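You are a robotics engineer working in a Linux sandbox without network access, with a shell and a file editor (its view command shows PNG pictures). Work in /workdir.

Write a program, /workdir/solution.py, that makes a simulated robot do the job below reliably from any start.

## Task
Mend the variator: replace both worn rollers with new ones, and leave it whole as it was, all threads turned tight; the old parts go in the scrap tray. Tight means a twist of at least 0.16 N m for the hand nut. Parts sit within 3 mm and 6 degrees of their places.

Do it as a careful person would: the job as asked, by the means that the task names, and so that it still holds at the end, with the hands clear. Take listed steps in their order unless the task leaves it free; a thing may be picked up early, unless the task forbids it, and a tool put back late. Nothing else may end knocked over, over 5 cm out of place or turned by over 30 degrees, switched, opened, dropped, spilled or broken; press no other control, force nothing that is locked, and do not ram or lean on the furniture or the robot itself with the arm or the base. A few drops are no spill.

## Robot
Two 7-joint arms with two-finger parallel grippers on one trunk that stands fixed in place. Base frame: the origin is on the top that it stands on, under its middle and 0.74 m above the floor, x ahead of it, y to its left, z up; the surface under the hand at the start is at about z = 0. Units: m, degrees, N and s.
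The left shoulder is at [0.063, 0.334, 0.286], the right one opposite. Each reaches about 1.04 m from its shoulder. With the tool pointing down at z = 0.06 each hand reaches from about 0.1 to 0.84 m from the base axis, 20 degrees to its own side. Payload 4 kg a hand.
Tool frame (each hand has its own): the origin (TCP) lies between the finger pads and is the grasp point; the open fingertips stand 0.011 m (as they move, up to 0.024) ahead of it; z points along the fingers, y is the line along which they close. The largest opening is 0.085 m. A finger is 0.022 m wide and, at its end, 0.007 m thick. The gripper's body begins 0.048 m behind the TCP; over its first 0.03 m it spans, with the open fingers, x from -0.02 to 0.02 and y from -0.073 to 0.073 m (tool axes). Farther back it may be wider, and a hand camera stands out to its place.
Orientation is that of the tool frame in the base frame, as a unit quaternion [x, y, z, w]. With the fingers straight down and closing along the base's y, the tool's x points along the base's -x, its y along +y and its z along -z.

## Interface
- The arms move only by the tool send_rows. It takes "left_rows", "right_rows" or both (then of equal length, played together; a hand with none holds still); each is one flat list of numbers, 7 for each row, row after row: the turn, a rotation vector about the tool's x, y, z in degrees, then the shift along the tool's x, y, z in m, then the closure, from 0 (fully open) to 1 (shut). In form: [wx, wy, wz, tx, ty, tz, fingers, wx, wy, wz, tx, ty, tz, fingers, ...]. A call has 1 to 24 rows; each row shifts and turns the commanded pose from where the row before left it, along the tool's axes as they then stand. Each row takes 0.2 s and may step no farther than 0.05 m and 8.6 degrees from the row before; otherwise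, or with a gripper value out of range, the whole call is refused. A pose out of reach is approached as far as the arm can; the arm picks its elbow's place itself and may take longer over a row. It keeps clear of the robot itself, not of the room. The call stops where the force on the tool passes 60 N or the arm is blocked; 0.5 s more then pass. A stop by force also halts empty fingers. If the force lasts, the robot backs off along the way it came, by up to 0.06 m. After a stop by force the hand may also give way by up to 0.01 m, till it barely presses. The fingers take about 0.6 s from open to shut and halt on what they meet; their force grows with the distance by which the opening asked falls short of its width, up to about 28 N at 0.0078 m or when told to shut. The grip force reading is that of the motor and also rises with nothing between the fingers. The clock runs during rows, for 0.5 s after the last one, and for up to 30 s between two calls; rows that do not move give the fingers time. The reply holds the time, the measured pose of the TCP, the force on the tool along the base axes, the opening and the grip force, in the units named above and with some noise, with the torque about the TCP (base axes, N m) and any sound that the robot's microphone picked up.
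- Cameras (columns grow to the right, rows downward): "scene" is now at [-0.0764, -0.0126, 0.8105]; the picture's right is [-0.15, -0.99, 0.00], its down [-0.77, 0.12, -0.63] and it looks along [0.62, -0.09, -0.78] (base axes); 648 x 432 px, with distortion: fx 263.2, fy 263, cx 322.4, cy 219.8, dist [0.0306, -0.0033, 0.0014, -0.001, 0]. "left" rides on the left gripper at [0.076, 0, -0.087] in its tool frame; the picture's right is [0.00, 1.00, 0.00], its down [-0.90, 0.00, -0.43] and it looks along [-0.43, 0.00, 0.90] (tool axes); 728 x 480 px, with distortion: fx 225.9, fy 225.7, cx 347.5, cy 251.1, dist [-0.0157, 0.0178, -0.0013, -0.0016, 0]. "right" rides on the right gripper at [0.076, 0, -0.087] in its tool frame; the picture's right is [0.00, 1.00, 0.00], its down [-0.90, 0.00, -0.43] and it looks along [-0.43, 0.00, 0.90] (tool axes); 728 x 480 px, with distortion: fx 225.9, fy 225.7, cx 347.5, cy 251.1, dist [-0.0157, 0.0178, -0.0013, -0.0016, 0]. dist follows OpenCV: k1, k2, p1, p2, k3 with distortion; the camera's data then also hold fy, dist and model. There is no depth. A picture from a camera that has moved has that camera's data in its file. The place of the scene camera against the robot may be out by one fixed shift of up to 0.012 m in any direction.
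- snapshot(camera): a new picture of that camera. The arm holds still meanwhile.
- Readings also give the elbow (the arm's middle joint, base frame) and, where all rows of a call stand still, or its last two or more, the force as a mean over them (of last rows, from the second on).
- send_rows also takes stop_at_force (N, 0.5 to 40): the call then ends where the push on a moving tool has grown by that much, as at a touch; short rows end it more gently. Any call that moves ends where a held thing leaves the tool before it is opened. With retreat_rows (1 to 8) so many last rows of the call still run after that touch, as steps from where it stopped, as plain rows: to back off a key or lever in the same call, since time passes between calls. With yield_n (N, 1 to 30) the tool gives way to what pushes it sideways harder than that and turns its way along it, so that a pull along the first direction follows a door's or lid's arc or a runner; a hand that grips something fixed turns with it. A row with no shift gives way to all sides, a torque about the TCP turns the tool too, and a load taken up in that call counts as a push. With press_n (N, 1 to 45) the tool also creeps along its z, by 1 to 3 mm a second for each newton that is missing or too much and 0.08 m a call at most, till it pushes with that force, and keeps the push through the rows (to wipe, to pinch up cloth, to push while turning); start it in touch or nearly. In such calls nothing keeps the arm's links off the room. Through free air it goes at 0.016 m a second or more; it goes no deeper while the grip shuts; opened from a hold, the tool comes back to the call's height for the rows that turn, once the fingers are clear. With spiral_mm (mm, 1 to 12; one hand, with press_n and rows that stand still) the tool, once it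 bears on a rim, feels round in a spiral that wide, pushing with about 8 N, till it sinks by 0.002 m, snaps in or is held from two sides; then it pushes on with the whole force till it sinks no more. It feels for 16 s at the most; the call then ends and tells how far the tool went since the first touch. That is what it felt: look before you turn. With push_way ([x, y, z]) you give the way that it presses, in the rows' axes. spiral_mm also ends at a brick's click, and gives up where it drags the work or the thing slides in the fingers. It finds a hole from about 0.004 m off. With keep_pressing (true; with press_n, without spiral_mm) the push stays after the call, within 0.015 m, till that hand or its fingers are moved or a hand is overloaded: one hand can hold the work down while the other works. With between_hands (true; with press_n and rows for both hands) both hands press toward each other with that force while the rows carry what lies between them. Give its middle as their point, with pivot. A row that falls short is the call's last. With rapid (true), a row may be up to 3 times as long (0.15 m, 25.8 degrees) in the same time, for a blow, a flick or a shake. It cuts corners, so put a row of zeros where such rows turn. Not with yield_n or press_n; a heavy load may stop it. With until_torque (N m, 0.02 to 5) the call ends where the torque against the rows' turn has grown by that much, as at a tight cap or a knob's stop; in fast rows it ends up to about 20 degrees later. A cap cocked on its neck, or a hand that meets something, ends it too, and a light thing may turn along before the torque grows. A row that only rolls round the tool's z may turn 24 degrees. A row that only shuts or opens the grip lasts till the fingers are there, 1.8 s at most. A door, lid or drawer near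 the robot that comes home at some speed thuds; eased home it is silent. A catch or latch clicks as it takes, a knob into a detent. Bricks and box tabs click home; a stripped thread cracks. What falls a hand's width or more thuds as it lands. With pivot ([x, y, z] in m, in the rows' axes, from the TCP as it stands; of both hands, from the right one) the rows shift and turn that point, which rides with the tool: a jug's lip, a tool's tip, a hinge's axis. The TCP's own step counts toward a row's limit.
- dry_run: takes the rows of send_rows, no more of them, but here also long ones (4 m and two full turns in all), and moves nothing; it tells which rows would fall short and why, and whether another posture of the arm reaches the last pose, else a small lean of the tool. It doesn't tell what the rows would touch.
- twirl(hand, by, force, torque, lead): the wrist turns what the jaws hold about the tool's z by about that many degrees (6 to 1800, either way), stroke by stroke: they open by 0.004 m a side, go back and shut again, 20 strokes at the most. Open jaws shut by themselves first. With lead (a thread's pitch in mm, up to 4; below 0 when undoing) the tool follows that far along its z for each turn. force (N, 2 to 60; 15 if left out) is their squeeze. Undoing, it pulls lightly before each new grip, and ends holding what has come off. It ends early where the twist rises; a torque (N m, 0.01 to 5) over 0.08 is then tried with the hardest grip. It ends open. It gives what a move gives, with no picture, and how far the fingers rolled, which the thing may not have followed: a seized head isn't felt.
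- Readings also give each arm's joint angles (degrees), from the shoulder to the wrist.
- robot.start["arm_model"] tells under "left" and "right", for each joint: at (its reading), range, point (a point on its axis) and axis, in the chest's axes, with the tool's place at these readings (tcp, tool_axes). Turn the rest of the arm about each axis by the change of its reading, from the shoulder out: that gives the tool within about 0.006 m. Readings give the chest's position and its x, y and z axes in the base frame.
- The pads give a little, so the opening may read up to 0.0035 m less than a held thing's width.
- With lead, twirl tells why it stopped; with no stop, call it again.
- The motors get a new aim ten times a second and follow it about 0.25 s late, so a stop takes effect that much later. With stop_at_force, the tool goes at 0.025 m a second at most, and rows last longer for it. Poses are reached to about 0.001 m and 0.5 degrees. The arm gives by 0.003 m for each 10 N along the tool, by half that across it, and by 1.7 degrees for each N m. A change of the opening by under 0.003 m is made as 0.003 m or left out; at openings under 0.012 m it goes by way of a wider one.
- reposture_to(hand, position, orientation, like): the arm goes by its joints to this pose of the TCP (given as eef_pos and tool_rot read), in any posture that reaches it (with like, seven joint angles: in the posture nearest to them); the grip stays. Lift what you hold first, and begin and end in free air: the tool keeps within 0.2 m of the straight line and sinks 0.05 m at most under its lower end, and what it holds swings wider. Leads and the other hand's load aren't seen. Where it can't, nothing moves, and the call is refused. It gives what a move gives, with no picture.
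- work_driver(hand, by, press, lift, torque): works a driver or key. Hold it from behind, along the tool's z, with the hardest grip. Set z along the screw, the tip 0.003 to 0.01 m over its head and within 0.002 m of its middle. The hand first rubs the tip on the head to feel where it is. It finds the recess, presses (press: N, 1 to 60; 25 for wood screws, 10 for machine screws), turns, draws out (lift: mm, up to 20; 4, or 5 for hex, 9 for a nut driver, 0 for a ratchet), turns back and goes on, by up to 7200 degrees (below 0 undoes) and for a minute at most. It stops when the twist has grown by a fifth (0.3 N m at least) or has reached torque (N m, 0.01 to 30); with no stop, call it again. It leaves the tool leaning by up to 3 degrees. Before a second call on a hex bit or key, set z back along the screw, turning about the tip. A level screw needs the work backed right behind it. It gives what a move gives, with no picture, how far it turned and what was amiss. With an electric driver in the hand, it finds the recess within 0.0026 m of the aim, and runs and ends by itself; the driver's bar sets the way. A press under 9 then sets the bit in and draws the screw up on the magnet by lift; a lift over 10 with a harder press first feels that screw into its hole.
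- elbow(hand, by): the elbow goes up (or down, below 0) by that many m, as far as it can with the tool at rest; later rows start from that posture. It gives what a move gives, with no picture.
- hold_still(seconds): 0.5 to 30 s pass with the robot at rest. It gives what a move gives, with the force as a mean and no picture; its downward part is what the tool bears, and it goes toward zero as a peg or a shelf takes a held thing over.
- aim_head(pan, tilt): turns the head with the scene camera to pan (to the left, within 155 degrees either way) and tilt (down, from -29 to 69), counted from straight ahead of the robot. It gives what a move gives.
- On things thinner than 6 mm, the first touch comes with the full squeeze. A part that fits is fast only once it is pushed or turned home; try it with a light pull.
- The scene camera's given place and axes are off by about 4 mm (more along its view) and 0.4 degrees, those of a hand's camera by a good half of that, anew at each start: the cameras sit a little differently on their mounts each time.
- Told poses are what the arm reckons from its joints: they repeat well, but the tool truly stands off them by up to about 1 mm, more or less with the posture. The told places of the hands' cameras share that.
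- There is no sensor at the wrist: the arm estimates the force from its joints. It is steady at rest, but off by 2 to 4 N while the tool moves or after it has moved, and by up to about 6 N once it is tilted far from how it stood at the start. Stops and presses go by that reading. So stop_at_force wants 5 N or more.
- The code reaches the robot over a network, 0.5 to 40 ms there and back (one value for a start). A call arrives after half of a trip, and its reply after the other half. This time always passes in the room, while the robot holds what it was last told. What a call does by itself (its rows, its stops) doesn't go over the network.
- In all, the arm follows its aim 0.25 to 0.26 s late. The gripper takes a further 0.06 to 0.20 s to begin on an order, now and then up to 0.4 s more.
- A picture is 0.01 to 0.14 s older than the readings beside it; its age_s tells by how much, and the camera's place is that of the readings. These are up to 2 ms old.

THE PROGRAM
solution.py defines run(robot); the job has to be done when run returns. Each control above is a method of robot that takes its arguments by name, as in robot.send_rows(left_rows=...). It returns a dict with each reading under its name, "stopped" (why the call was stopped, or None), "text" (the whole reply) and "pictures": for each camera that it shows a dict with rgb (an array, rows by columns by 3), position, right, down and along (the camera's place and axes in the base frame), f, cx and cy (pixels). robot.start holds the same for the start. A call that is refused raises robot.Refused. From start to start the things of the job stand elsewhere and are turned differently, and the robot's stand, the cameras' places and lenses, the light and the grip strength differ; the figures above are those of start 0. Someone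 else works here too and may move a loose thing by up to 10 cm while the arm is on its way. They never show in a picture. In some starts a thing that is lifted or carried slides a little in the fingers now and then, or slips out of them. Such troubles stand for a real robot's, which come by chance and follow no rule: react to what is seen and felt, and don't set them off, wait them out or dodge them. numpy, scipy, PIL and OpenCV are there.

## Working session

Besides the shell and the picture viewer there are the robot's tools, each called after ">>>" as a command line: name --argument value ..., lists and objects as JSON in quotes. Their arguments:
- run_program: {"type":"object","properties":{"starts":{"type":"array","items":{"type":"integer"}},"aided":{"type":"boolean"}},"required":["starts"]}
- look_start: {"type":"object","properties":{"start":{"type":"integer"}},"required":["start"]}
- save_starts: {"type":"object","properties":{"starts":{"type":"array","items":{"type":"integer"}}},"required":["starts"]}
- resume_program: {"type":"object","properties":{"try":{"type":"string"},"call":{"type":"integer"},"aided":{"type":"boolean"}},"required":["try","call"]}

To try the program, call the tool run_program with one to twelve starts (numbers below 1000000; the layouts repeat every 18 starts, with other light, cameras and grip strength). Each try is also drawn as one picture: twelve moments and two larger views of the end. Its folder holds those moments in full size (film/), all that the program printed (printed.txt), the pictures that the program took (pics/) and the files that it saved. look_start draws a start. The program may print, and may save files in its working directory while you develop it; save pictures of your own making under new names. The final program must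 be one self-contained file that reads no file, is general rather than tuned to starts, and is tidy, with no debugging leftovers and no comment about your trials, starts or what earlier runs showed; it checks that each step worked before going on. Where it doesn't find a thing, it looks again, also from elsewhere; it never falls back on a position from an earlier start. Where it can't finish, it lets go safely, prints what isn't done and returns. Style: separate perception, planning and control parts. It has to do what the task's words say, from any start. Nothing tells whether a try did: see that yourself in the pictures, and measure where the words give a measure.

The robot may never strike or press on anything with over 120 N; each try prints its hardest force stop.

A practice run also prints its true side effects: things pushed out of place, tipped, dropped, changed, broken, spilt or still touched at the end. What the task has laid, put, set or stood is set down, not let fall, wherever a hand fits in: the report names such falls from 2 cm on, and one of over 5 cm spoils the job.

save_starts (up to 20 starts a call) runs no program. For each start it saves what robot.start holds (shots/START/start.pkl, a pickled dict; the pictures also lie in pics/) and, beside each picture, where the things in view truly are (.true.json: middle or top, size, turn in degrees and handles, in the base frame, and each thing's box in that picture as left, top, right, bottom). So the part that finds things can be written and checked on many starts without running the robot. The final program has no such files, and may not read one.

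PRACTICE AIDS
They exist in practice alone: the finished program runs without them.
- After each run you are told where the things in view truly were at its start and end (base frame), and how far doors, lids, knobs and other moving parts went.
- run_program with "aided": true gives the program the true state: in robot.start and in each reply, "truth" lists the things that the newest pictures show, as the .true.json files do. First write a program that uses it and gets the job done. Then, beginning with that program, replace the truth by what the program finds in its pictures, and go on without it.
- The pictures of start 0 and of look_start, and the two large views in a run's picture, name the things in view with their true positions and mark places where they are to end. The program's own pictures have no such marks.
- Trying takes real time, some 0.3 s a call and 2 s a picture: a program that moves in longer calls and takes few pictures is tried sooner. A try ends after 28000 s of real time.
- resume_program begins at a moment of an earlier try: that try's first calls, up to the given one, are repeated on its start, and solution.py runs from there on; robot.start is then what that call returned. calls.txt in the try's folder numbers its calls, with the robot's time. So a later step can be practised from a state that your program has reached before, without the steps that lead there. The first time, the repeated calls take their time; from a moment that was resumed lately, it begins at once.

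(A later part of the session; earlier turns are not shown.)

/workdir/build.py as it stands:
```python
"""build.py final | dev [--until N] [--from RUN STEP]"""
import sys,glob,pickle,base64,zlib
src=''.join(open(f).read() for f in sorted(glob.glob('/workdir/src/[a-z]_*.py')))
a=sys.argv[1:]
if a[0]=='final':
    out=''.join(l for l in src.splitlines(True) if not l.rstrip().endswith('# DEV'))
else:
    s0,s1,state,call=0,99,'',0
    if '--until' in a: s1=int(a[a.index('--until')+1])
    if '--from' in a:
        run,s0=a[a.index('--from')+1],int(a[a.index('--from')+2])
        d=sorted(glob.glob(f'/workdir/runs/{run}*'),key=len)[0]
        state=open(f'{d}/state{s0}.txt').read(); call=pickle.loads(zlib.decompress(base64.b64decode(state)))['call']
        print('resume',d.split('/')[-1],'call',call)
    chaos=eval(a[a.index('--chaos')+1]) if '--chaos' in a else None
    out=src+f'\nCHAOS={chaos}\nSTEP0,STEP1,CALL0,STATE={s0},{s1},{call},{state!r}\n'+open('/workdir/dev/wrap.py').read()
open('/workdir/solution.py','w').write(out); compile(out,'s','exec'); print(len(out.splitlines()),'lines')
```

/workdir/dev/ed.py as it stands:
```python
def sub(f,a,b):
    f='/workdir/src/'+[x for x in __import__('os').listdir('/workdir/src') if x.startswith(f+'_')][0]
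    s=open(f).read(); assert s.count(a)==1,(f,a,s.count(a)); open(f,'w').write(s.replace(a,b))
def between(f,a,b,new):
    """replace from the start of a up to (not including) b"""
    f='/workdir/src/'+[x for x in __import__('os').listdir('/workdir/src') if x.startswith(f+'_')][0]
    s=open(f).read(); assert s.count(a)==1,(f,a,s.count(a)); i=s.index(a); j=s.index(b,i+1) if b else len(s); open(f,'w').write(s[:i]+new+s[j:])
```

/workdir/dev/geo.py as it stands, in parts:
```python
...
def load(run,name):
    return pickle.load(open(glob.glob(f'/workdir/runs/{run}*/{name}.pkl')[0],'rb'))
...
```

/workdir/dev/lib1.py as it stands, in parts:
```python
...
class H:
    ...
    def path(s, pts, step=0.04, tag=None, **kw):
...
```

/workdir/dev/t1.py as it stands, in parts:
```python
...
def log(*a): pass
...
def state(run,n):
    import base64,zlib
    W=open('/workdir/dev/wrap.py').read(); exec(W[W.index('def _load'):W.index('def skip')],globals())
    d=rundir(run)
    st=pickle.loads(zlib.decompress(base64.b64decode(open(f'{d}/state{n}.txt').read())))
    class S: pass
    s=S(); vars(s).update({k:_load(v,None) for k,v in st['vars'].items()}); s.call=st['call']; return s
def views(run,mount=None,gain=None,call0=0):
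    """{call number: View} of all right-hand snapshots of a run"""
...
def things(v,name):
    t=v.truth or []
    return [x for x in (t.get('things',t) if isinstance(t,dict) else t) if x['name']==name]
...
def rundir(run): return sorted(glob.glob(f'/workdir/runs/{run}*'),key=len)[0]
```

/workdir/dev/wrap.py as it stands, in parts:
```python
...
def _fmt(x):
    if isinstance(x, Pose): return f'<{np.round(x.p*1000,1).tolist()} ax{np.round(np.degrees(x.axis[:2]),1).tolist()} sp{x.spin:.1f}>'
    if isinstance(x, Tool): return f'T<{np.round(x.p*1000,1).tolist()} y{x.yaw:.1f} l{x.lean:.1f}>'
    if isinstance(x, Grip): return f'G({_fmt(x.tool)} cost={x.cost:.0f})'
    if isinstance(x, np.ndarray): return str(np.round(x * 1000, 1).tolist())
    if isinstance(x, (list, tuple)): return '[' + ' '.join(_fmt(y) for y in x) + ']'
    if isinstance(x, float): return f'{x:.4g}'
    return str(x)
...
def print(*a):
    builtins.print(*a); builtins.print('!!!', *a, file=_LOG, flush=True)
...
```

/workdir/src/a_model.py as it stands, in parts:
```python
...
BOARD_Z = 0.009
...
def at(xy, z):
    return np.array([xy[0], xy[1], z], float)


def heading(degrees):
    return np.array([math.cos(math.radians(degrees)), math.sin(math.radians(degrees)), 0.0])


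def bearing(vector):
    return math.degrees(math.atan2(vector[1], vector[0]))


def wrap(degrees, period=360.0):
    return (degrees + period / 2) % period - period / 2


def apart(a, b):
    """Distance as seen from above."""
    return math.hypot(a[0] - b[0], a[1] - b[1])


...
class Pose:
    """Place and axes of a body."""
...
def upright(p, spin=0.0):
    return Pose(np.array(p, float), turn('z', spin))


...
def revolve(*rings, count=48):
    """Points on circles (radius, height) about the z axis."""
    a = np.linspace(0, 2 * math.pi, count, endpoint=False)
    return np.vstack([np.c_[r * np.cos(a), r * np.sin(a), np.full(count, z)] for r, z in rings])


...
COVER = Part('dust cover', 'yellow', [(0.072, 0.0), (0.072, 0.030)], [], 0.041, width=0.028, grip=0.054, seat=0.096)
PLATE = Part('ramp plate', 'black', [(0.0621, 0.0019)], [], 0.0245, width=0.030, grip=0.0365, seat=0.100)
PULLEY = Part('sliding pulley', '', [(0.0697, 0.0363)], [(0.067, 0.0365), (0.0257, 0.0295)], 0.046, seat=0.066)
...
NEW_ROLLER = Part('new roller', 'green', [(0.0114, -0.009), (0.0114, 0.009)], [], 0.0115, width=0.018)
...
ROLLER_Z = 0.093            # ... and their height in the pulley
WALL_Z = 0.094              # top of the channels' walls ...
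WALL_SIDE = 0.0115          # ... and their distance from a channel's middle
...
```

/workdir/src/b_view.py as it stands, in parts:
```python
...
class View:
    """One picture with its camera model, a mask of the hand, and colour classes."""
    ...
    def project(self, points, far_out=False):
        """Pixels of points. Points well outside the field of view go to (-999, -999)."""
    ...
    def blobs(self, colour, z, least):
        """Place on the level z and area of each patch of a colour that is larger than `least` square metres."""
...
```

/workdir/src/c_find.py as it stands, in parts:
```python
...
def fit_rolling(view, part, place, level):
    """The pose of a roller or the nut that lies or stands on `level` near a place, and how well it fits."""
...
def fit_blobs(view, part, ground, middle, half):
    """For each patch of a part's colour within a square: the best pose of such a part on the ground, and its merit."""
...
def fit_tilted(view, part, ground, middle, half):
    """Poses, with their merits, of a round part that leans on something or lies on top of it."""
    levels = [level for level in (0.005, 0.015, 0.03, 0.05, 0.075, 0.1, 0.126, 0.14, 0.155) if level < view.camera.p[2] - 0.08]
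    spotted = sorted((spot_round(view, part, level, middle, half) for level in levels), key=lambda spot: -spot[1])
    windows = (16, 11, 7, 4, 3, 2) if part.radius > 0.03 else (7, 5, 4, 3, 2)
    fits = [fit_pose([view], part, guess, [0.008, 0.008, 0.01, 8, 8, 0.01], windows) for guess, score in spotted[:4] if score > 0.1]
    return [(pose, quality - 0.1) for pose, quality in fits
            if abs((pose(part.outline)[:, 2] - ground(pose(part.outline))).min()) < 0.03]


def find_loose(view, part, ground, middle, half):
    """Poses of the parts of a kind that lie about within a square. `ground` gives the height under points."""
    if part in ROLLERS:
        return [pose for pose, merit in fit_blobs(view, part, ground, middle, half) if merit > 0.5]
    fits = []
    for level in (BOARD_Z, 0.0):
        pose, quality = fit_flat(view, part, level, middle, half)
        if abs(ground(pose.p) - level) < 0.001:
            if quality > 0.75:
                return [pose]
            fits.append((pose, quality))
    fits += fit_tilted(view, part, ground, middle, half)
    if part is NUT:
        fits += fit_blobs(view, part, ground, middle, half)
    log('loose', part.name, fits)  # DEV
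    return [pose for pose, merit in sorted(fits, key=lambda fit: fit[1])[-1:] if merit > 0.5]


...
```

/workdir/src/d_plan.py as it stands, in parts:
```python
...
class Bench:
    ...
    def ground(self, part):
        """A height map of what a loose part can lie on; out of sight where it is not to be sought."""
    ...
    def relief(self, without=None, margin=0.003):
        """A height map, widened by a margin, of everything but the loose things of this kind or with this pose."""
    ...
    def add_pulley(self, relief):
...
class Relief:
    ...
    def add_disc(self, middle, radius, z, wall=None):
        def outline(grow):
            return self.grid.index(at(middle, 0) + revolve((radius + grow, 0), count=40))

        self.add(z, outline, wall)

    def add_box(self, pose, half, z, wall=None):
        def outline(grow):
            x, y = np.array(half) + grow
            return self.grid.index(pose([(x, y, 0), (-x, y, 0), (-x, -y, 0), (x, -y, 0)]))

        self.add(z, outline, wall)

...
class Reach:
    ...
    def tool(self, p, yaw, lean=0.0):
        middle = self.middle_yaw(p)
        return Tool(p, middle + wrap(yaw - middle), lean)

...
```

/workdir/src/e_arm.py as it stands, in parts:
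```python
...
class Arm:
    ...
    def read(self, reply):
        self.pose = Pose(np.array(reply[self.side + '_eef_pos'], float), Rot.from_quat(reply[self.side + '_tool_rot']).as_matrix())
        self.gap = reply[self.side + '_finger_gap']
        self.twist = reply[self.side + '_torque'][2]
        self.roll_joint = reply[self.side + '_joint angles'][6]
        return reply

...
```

View /workdir/v.png

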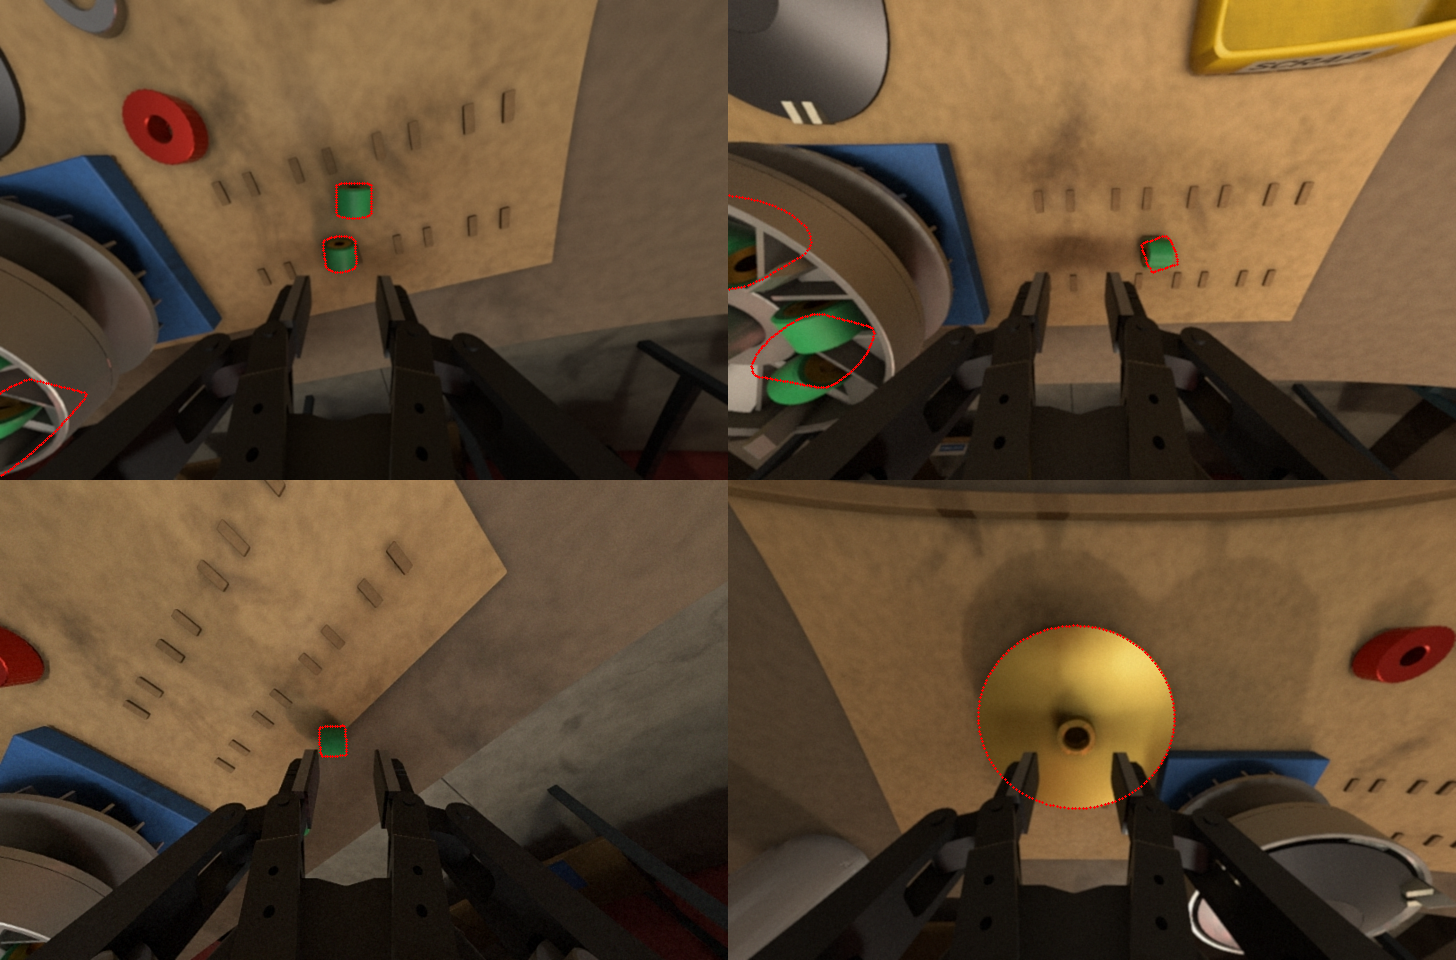

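```bash
cd /workdir; cat > /tmp/e.py <<'E'
exec(open('dev/ed.py').read())
between('c', "def fit_blobs(", "def fit_tilted(", '''def fit_blobs(view, part, ground, middle, half):
    """For each patch of a part's colour within a square: the best pose of such a part on the ground, and its merit."""
    def borne(point, level):
        inner, outer = ground(point + revolve((0.002, 0), (0.007, 0), count=12)).reshape(2, -1).max(1)
        return max(inner, outer) == level and (inner == level or level > BOARD_Z + 0.001)

    camera, around, found = view.camera.p, revolve((0.008, 0), count=8), []
    for place, _ in view.blobs(part.colour, BOARD_Z + part.radius, 7e-5):
        sight = (place - camera) / (place[2] - camera[2])
        levels = np.unique(ground(place + np.outer(np.arange(-0.01, 0.16, 0.002), sight)[:, None] + around))
        fits = []
        for level in levels[levels < min(0.15, camera[2] - 0.06)]:
            rest = camera + (level + part.radius - camera[2]) * sight
            if (ground(rest + around) == level).any() and np.abs(rest[:2] - middle[:2]).max() < half:
                pose, merit = fit_rolling(view, part, rest, float(level))
                fits += [(pose, merit)] if borne(pose((0, 0, part.middle)), level) else []
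        found += sorted(fits, key=lambda fit: fit[1])[-1:]
    return found


''')
between('d', "    def add_pulley(self, relief):", "        for angle in () if self.posts", '''    def add_pulley(self, relief):
        relief.add_disc(self.pulley, COVER.radius, ROLLER_Z - NEW_ROLLER.radius if self.channels else WALL_Z)
        relief.add_disc(self.pulley, COVER.radius, PULLEY.seat + PULLEY.rim, wall=0.005)
        relief.add_disc(self.pulley, 0.026, WALL_Z)
        relief.add_disc(self.pulley, 0.013, PULLEY.seat + PULLEY.height)
        for angle, _ in self.channels:
            relief.add_box(upright(at(self.pulley, 0) + 0.046 * heading(angle), angle), [0.022, WALL_SIDE + 0.001], WALL_Z)
''')
E
python /tmp/e.py
cat > dev/mkbench.py <<'E'
exec(open('/workdir/dev/t1.py').read())
import os,re
out=[]
for run in sorted(os.path.basename(d) for d in glob.glob('/workdir/runs/01[567]*')):
    V=views(run); last=None; step=0
    for l in open(rundir(run)+'/log.txt'):
        m=re.match(r'=== step (\d+)',l)
        if m: step=int(m.group(1))
        m=re.match(r'(\d+) snap',l)
        if m: last=int(m.group(1))
        if l.startswith('    pick new') or l.startswith('    search new'): out.append((run,step,last,V[last]))
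    ks=sorted(V); out+=[(run,1,k,V[k]) for k in (ks[0],ks[1],ks[4])]
for o in out: o[3].smooth=None; o[3].masks={}; o[3].clear=o[3].clear.astype(np.uint8)
pickle.dump([(r,s,k,vars(v)|{'told':vars(v.told),'tool':vars(v.tool),'camera':vars(v.camera)}) for r,s,k,v in out],open('/tmp/rb.pkl','wb')); print(len(out))
E
python dev/mkbench.py
cat > dev/rbench.py <<'E'
exec(open('/workdir/dev/t1.py').read())
import time
from multiprocessing import Pool
cv2.setNumThreads(1)
if len(sys.argv)>1: exec(open(sys.argv[1]).read())
D=pickle.load(open('/tmp/rb.pkl','rb'))
def mk(d):
    v=View.__new__(View); vars(v).update(d)
    for k in ('told','tool','camera'): setattr(v,k,Pose(**d[k]))
    v.smooth=cv2.GaussianBlur(v.rgb.astype(np.float32),(0,0),0.7); v.clear=v.clear.astype(np.float32); v.masks={}; return v
def one(i):
    run,step,k,d=D[i]; v=mk(d); b=state(run,step).bench; b.stack=[PULLEY,PLATE]; rows=[]
    T=[t for t in things(v,'variator roller') if t['centre'][2]<0.03]
    for t in T:
        c=np.array(t['centre'])
        if v.read(v.clear,v.project(c+revolve((0.012,0),count=8))[None]).min()<0.5: continue
        f=fit_blobs(v,NEW_ROLLER,b.ground(NEW_ROLLER).under,c,0.02)
        near=v.camera.p[2]<0.2 and apart(v.tool.p,c)<0.03
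        if not f: rows.append((run,k,near,0,99,99)); continue
        p,q=max(f,key=lambda x:x[1])
        stand=abs(c[2]-0.009)<0.0015 or abs(c[2]-0.018)<0.0011
        ang=p.tilt if stand else (abs(wrap(bearing(p.axis)-t['yaw']-90,180)) if p.tilt>45 else 90)
        rows.append((run,k,near,float(q),np.linalg.norm(p.p-c)*1000,ang))
    return rows
if __name__=='__main__':
    t=time.time()
    with Pool(2) as p: R=[r for rows in p.map(one,range(len(D))) for r in rows]
    for near in (True,False):
        r=np.array([x[3:] for x in R if x[2]==near]); print('near' if near else 'far',len(r),'q',np.percentile(r[:,0],[0,5,50]),'pos',np.percentile(r[:,1],[50,95,100]),'ang',np.percentile(r[:,2],[50,90,95,100]))
    for x in R:
        if x[3]<0.55 or x[4]>6 or x[5]>(10 if x[2] else 30): print(x[:3],np.round(x[3:],2))
    print(time.time()-t)
E
python dev/rbench.py
```

```text
116
near 50 q [0.6  0.79 0.92] pos [1.34 2.37 2.92] ang [1.03 2.4  2.68 3.82]
far 130 q [0.   0.   0.76] pos [ 1.95 99.   99.  ] ang [ 1.87 80.57 99.   99.  ]
('015_start1', 3, np.False_) [0.27 1.72 0.06]
('015_start1', 3, np.False_) [ 0.55  1.99 87.57]
('015_start13', 2, np.False_) [ 0.75  2.87 69.91]
('015_start13', 4, np.False_) [ 0 99 99]
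('015_start2', 11, np.False_) [ 0 99 99]
('015_start2', 11, np.False_) [ 0 99 99]
('016_start3', 100, False) [0.53 1.21 4.26]
('016_start3', 11, np.False_) [ 0 99 99]
('016_start5', 2, np.False_) [ 0.53  4.43 68.49]
('016_start5', 10, np.False_) [ 0 99 99]
('016_start6', 3, np.False_) [ 0 99 99]
('016_start6', 5, np.False_) [0.54 2.48 0.09]
('016_start7', 109, False) [0.4  2.91 0.9 ]
('016_start8', 3, np.False_) [ 0.55  3.13 81.63]
('016_start8', 11, np.False_) [ 0.45 10.49 60.25]
('016_start8', 11, np.False_) [0.54 2.23 0.73]
('017_start10', 3, np.False_) [ 0.54  0.94 85.23]
('017_start10', 3, np.False_) [ 0.94  1.95 80.55]
('017_start11', 3, np.False_) [0.52 4.18 0.01]
('017_start11', 3, np.False_) [0.54 1.98 1.52]
('017_start11', 5, np.False_) [0.42 3.04 0.01]
('017_start12', 3, np.False_) [0.34 0.33 0.06]
('017_start16', 120, False) [ 0.4   2.61 23.62]
('017_start16', 3, np.False_) [ 0.83  1.47 78.25]
('017_start16', 11, np.False_) [ 0.23 15.77 80.7 ]
('017_start19', 3, np.False_) [0.31 1.24 0.05]
('017_start19', 5, np.False_) [0.47 0.44 0.07]
('017_start20', 11, np.False_) [ 0 99 99]
('017_start20', 11, np.False_) [ 0 99 99]
('017_start21', 11, np.False_) [ 0 99 99]
('017_start9', 11, np.False_) [ 0.3   5.18 57.06]
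8.419708013534546
```

```bash
cd /workdir; cat > /tmp/e.py <<'E'
exec(open('dev/ed.py').read())
sub('c', """        return [pose for pose, merit in fit_blobs(view, part, ground, middle, half) if merit > 0.5]
""", """        least = 0.25 if part is NEW_ROLLER else 0.5     # nothing else is green, but much is brown
        fits = fit_blobs(view, part, ground, middle, half)
        log('blobs', part.name, fits)  # DEV
        return [pose for pose, merit in fits if merit > least]
""")
sub('c', """            if abs((pose(part.outline)[:, 2] - ground(pose(part.outline))).min()) < 0.03]""",
"""            if abs((pose(part.outline)[:, 2] - ground(pose(part.outline))).min()) < 0.03]""")
s=open('dev/wrap.py').read(); s=s.replace("if isinstance(x, float):","if isinstance(x, (float, np.floating)):"); open('dev/wrap.py','w').write(s)
E
python /tmp/e.py; python build.py dev --chaos "(0.5,0.12,0.25)"
```

```text
2104 lines
```

>>> run_program --starts '[23,24,25,26]' --aided true

```text
start 23: the program ran to its end; ended at 275 s after 148 calls; force stops 0; side effects: none; picture: runs/018_start23/film.png
truly, at the start (base frame, m): fan pulley middle [0.47, -0.23, 0.053], turned 0.0 degrees; sliding pulley middle [0.47, -0.23, 0.089], turned 0.0 degrees; variator roller middle [0.586, -0.158, 0.02], turned -70.0 degrees; variator roller middle [0.665, -0.305, 0.02], turned 44.0 degrees; dust cover middle [0.47, -0.23, 0.116], turned 0.0 degrees; clamp washer middle [0.47, -0.23, 0.14], turned 0.0 degrees; hand nut middle [0.47, -0.23, 0.152], turned 0.0 degrees; scrap top [0.74, -0.08, 0.013], turned 0.0 degrees; variator leaflet middle [0.538, 0.154, 0.133], turned -1.0 degrees; variator stand middle [0.47, -0.23, 0.082], turned 0.0 degrees
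truly, at the end (base frame, m): fan pulley middle [0.47, -0.23, 0.053], turned -1.0 degrees; pulley boss middle [0.47, -0.23, 0.088], turned -1.0 degrees; sliding pulley middle [0.471, -0.23, 0.089], turned -4.0 degrees; variator roller middle [0.51, -0.232, 0.093], turned -4.0 degrees; variator roller middle [0.552, -0.212, 0.021], turned 178.0 degrees; variator roller middle [0.453, -0.195, 0.093], turned 116.0 degrees; variator roller middle [0.433, -0.227, 0.093], turned 176.0 degrees; variator roller middle [0.492, -0.198, 0.093], turned 57.0 degrees; variator roller middle [0.488, -0.265, 0.093], turned -64.0 degrees; ramp plate middle [0.46, -0.081, 0.021], turned 0.0 degrees; dust cover middle [0.322, -0.123, 0.029], turned 0.0 degrees; clamp washer middle [0.622, -0.081, 0.012], turned -2.0 degrees; hand nut middle [0.556, -0.074, 0.018], turned -9.0 degrees; worn roller middle [0.716, -0.08, 0.025], turned 0.0 degrees; worn roller middle [0.778, -0.079, 0.025], turned -178.0 degrees; scrap top [0.741, -0.08, 0.013], turned 0.0 degrees
Could not fit the new rollers: no way was found to pick the new roller up. Not done: fit the new rollers; put the ramp plate on; put the dust cover on; put the washer on; screw the hand nut tight; check the whole.

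start 24: the program ran to its end; ended at 692 s after 484 calls; force stops 0; side effects: va roller on the floor; picture: runs/018_start24/film.png
truly, at the start (base frame, m): fan pulley middle [0.52, -0.23, 0.053], turned 0.0 degrees; sliding pulley middle [0.52, -0.23, 0.089], turned 0.0 degrees; variator roller middle [0.723, -0.16, 0.02], turned 95.0 degrees; variator roller middle [0.471, -0.353, 0.009], turned -178.0 degrees; dust cover middle [0.52, -0.23, 0.116], turned 0.0 degrees; clamp washer middle [0.52, -0.23, 0.14], turned 0.0 degrees; hand nut middle [0.52, -0.23, 0.152], turned 0.0 degrees; scrap top [0.79, -0.08, 0.013], turned 0.0 degrees; variator leaflet middle [0.579, 0.161, 0.133], turned -11.0 degrees
truly, at the end (base frame, m): fan pulley middle [0.52, -0.23, 0.053], turned -1.0 degrees; pulley boss middle [0.52, -0.23, 0.088], turned -1.0 degrees; sliding pulley middle [0.52, -0.229, 0.089], turned -2.0 degrees; variator roller middle [0.559, -0.231, 0.093], turned -2.0 degrees; variator roller middle [0.541, -0.196, 0.093], turned 58.0 degrees; variator roller middle [0.503, -0.196, 0.093], turned 118.0 degrees; variator roller middle [0.483, -0.228, 0.093], turned 178.0 degrees; variator roller middle [0.705, -0.602, -0.731], turned 16.0 degrees; variator roller middle [0.539, -0.264, 0.093], turned -62.0 degrees; ramp plate middle [0.511, -0.081, 0.021], turned 0.0 degrees; dust cover middle [0.372, -0.123, 0.029], turned 0.0 degrees; clamp washer middle [0.63, -0.07, 0.012], turned -23.0 degrees; hand nut middle [0.643, -0.128, 0.018], turned -4.0 degrees; worn roller middle [0.813, -0.079, 0.025], turned 0.0 degrees; worn roller middle [0.519, -0.272, 0.101], turned -164.0 degrees; scrap top [0.791, -0.08, 0.013],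 turned 0.0 degrees
Trying again: the washer slipped out of the fingers.
Trying again: the washer slipped out of the fingers.
Trying again: the worn roller slipped out of the fingers.
Trying again: the fingers missed the worn roller.
Trying again: the fingers missed the worn roller.
Trying again: the fingers missed the worn roller.
Trying again: the fingers missed the worn roller.
Trying again: the fingers missed the worn roller.
Trying again: the new roller slipped out of the fingers.
Trying again: the new roller slipped out of the fingers.
Trying again: the fingers missed the new roller.
Could not fit the new rollers: no way was found to pick the new roller up. Not done: fit the new rollers; put the ramp plate on; put the dust cover on; put the washer on; screw the hand nut tight; check the whole.

start 25: the program ran to its end; ended at 390 s after 256 calls; force stops 0; side effects: none; picture: runs/018_start25/film.png
truly, at the start (base frame, m): fan pulley middle [0.52, -0.23, 0.053], turned 0.0 degrees; sliding pulley middle [0.52, -0.23, 0.089], turned 0.0 degrees; variator roller middle [0.711, -0.262, 0.021], turned 166.0 degrees; variator roller middle [0.73, -0.227, 0.02], turned 165.0 degrees; dust cover middle [0.52, -0.23, 0.116], turned 0.0 degrees; clamp washer middle [0.52, -0.23, 0.14], turned 0.0 degrees; hand nut middle [0.52, -0.23, 0.152], turned 0.0 degrees; scrap top [0.79, -0.08, 0.013], turned 0.0 degrees; variator leaflet middle [0.492, 0.154, 0.133], turned -2.0 degrees; variator stand middle [0.52, -0.23, 0.082], turned 0.0 degrees
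truly, at the end (base frame, m): fan pulley middle [0.52, -0.23, 0.053], turned 0.0 degrees; pulley boss middle [0.52, -0.231, 0.088], turned 1.0 degrees; sliding pulley middle [0.52, -0.231, 0.089], turned 2.0 degrees; variator roller middle [0.559, -0.23, 0.093], turned 2.0 degrees; variator roller middle [0.501, -0.266, 0.093], turned -119.0 degrees; variator roller middle [0.499, -0.198, 0.093], turned 122.0 degrees; variator roller middle [0.482, -0.232, 0.093], turned -178.0 degrees; variator roller middle [0.538, -0.197, 0.094], turned -117.0 degrees; variator roller middle [0.54, -0.263, 0.094], turned -58.0 degrees; ramp plate middle [0.507, -0.114, 0.064], turned 5.0 degrees; dust cover middle [0.37, -0.123, 0.029], turned 0.0 degrees; clamp washer middle [0.67, -0.14, 0.012], turned 29.0 degrees; hand nut middle [0.629, -0.095, 0.018], turned -5.0 degrees; worn roller middle [0.812, -0.083, 0.025], turned 0.0 degrees; worn roller middle [0.775, -0.082, 0.025], turned 180.0 degrees; scrap top [0.79, -0.081, 0.013], turned 0.0 degrees
Trying again: the washer slipped out of the fingers.
Trying again: the new roller slipped out of the fingers.
Trying again: the new roller slipped out of the fingers.
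Trying again: the new roller slipped out of the fingers.
Trying again: the ramp plate slipped out of the fingers.
Trying again: the fingers missed the ramp plate.
Trying again: the fingers missed the ramp plate.
Trying again: the fingers missed the ramp plate.
Trying again: the fingers missed the ramp plate.
Trying again: the fingers missed the ramp plate.
Trying again: the fingers missed the ramp plate.
Trying again: the fingers missed the ramp plate.
Trying again: the fingers missed the ramp plate.
Trying again: the fingers missed the ramp plate.
Could not put the ramp plate on: the fingers missed the ramp plate. Not done: put the ramp plate on; put the dust cover on; put the washer on; screw the hand nut tight; check the whole.

start 26: the program ran to its end; ended at 467 s after 246 calls; force stops 0; side effects: none; picture: runs/018_start26/film.png
truly, at the start (base frame, m): fan pulley middle [0.52, -0.23, 0.053], turned 0.0 degrees; sliding pulley middle [0.52, -0.23, 0.089], turned 0.0 degrees; variator roller middle [0.708, -0.286, 0.02], turned -68.0 degrees; variator roller middle [0.726, -0.155, 0.02], turned 61.0 degrees; dust cover middle [0.52, -0.23, 0.116], turned 0.0 degrees; clamp washer middle [0.52, -0.23, 0.14], turned 0.0 degrees; hand nut middle [0.52, -0.23, 0.152], turned 0.0 degrees; scrap top [0.79, -0.08, 0.013], turned 0.0 degrees; variator leaflet middle [0.564, 0.126, 0.133], turned -1.0 degrees
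truly, at the end (base frame, m): fan pulley middle [0.52, -0.229, 0.053], turned 0.0 degrees; sliding pulley middle [0.52, -0.229, 0.089], turned -1.0 degrees; variator roller middle [0.501, -0.261, 0.094], turned 59.0 degrees; dust cover middle [0.52, -0.229, 0.116], turned 0.0 degrees; clamp washer middle [0.52, -0.229, 0.14], turned -1.0 degrees; hand nut middle [0.52, -0.229, 0.152], turned 72.0 degrees; worn roller middle [0.808, -0.079, 0.025], turned 0.0 degrees; worn roller middle [0.778, -0.079, 0.024], turned -180.0 degrees; scrap top [0.79, -0.079, 0.013], turned 0.0 degrees; variator leaflet middle [0.564, 0.126, 0.133], turned -1.0 degrees; scrap tray middle [0.79, -0.079, 0.024], turned 0.0 degrees; variator board middle [0.52, -0.154, 0.011], turned 0.0 degrees; variator stand middle [0.52, -0.229, 0.082], turned 0.0 degrees
Trying again: the washer slipped out of the fingers.
Trying again: the washer slipped out of the fingers.
The variator is mended.
```

```bash
cd /workdir; ls; wc -l src/*.py; ls runs 2>/dev/null | tail -30; cat dev/brief.sh
```

```text
build.py
dev
last.sh
m_left0.png
m_left1.png
m_right0.png
m_right1.png
m_scene0.png
m_scene1.png
mont.py
pics
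runs
shots
solution.py
src
start0
v.png
v1.png
v2.png
  218 src/a_model.py
  245 src/b_view.py
  299 src/c_find.py
  404 src/d_plan.py
  157 src/e_arm.py
  674 src/f_job.py
 1997 total
012_start0
012_start1
013_start0
014_start0
014_start1
015_start1
015_start13
015_start2
016_start3
016_start4
016_start5
016_start6
016_start7
016_start8
017_start10
017_start11
017_start12
017_start14
017_start15
017_start16
017_start17
017_start19
017_start20
017_start21
017_start22
017_start9
018_start23
018_start24
018_start25
018_start26
#!/bin/sh
# brief.sh run-glob : the telling lines of the logs
for d in /workdir/runs/$1*; do echo "## $d"; grep -E "^    (hold|tighten|seat|nut touch|relay|scrap at|search|calibration|board <)|^!!!|heard|sound|out of reach|Traceback|Error" $d/log.txt | sed -E 's/ sp-?[0-9.]+//g' | cut -c1-${2:-170}; done
```

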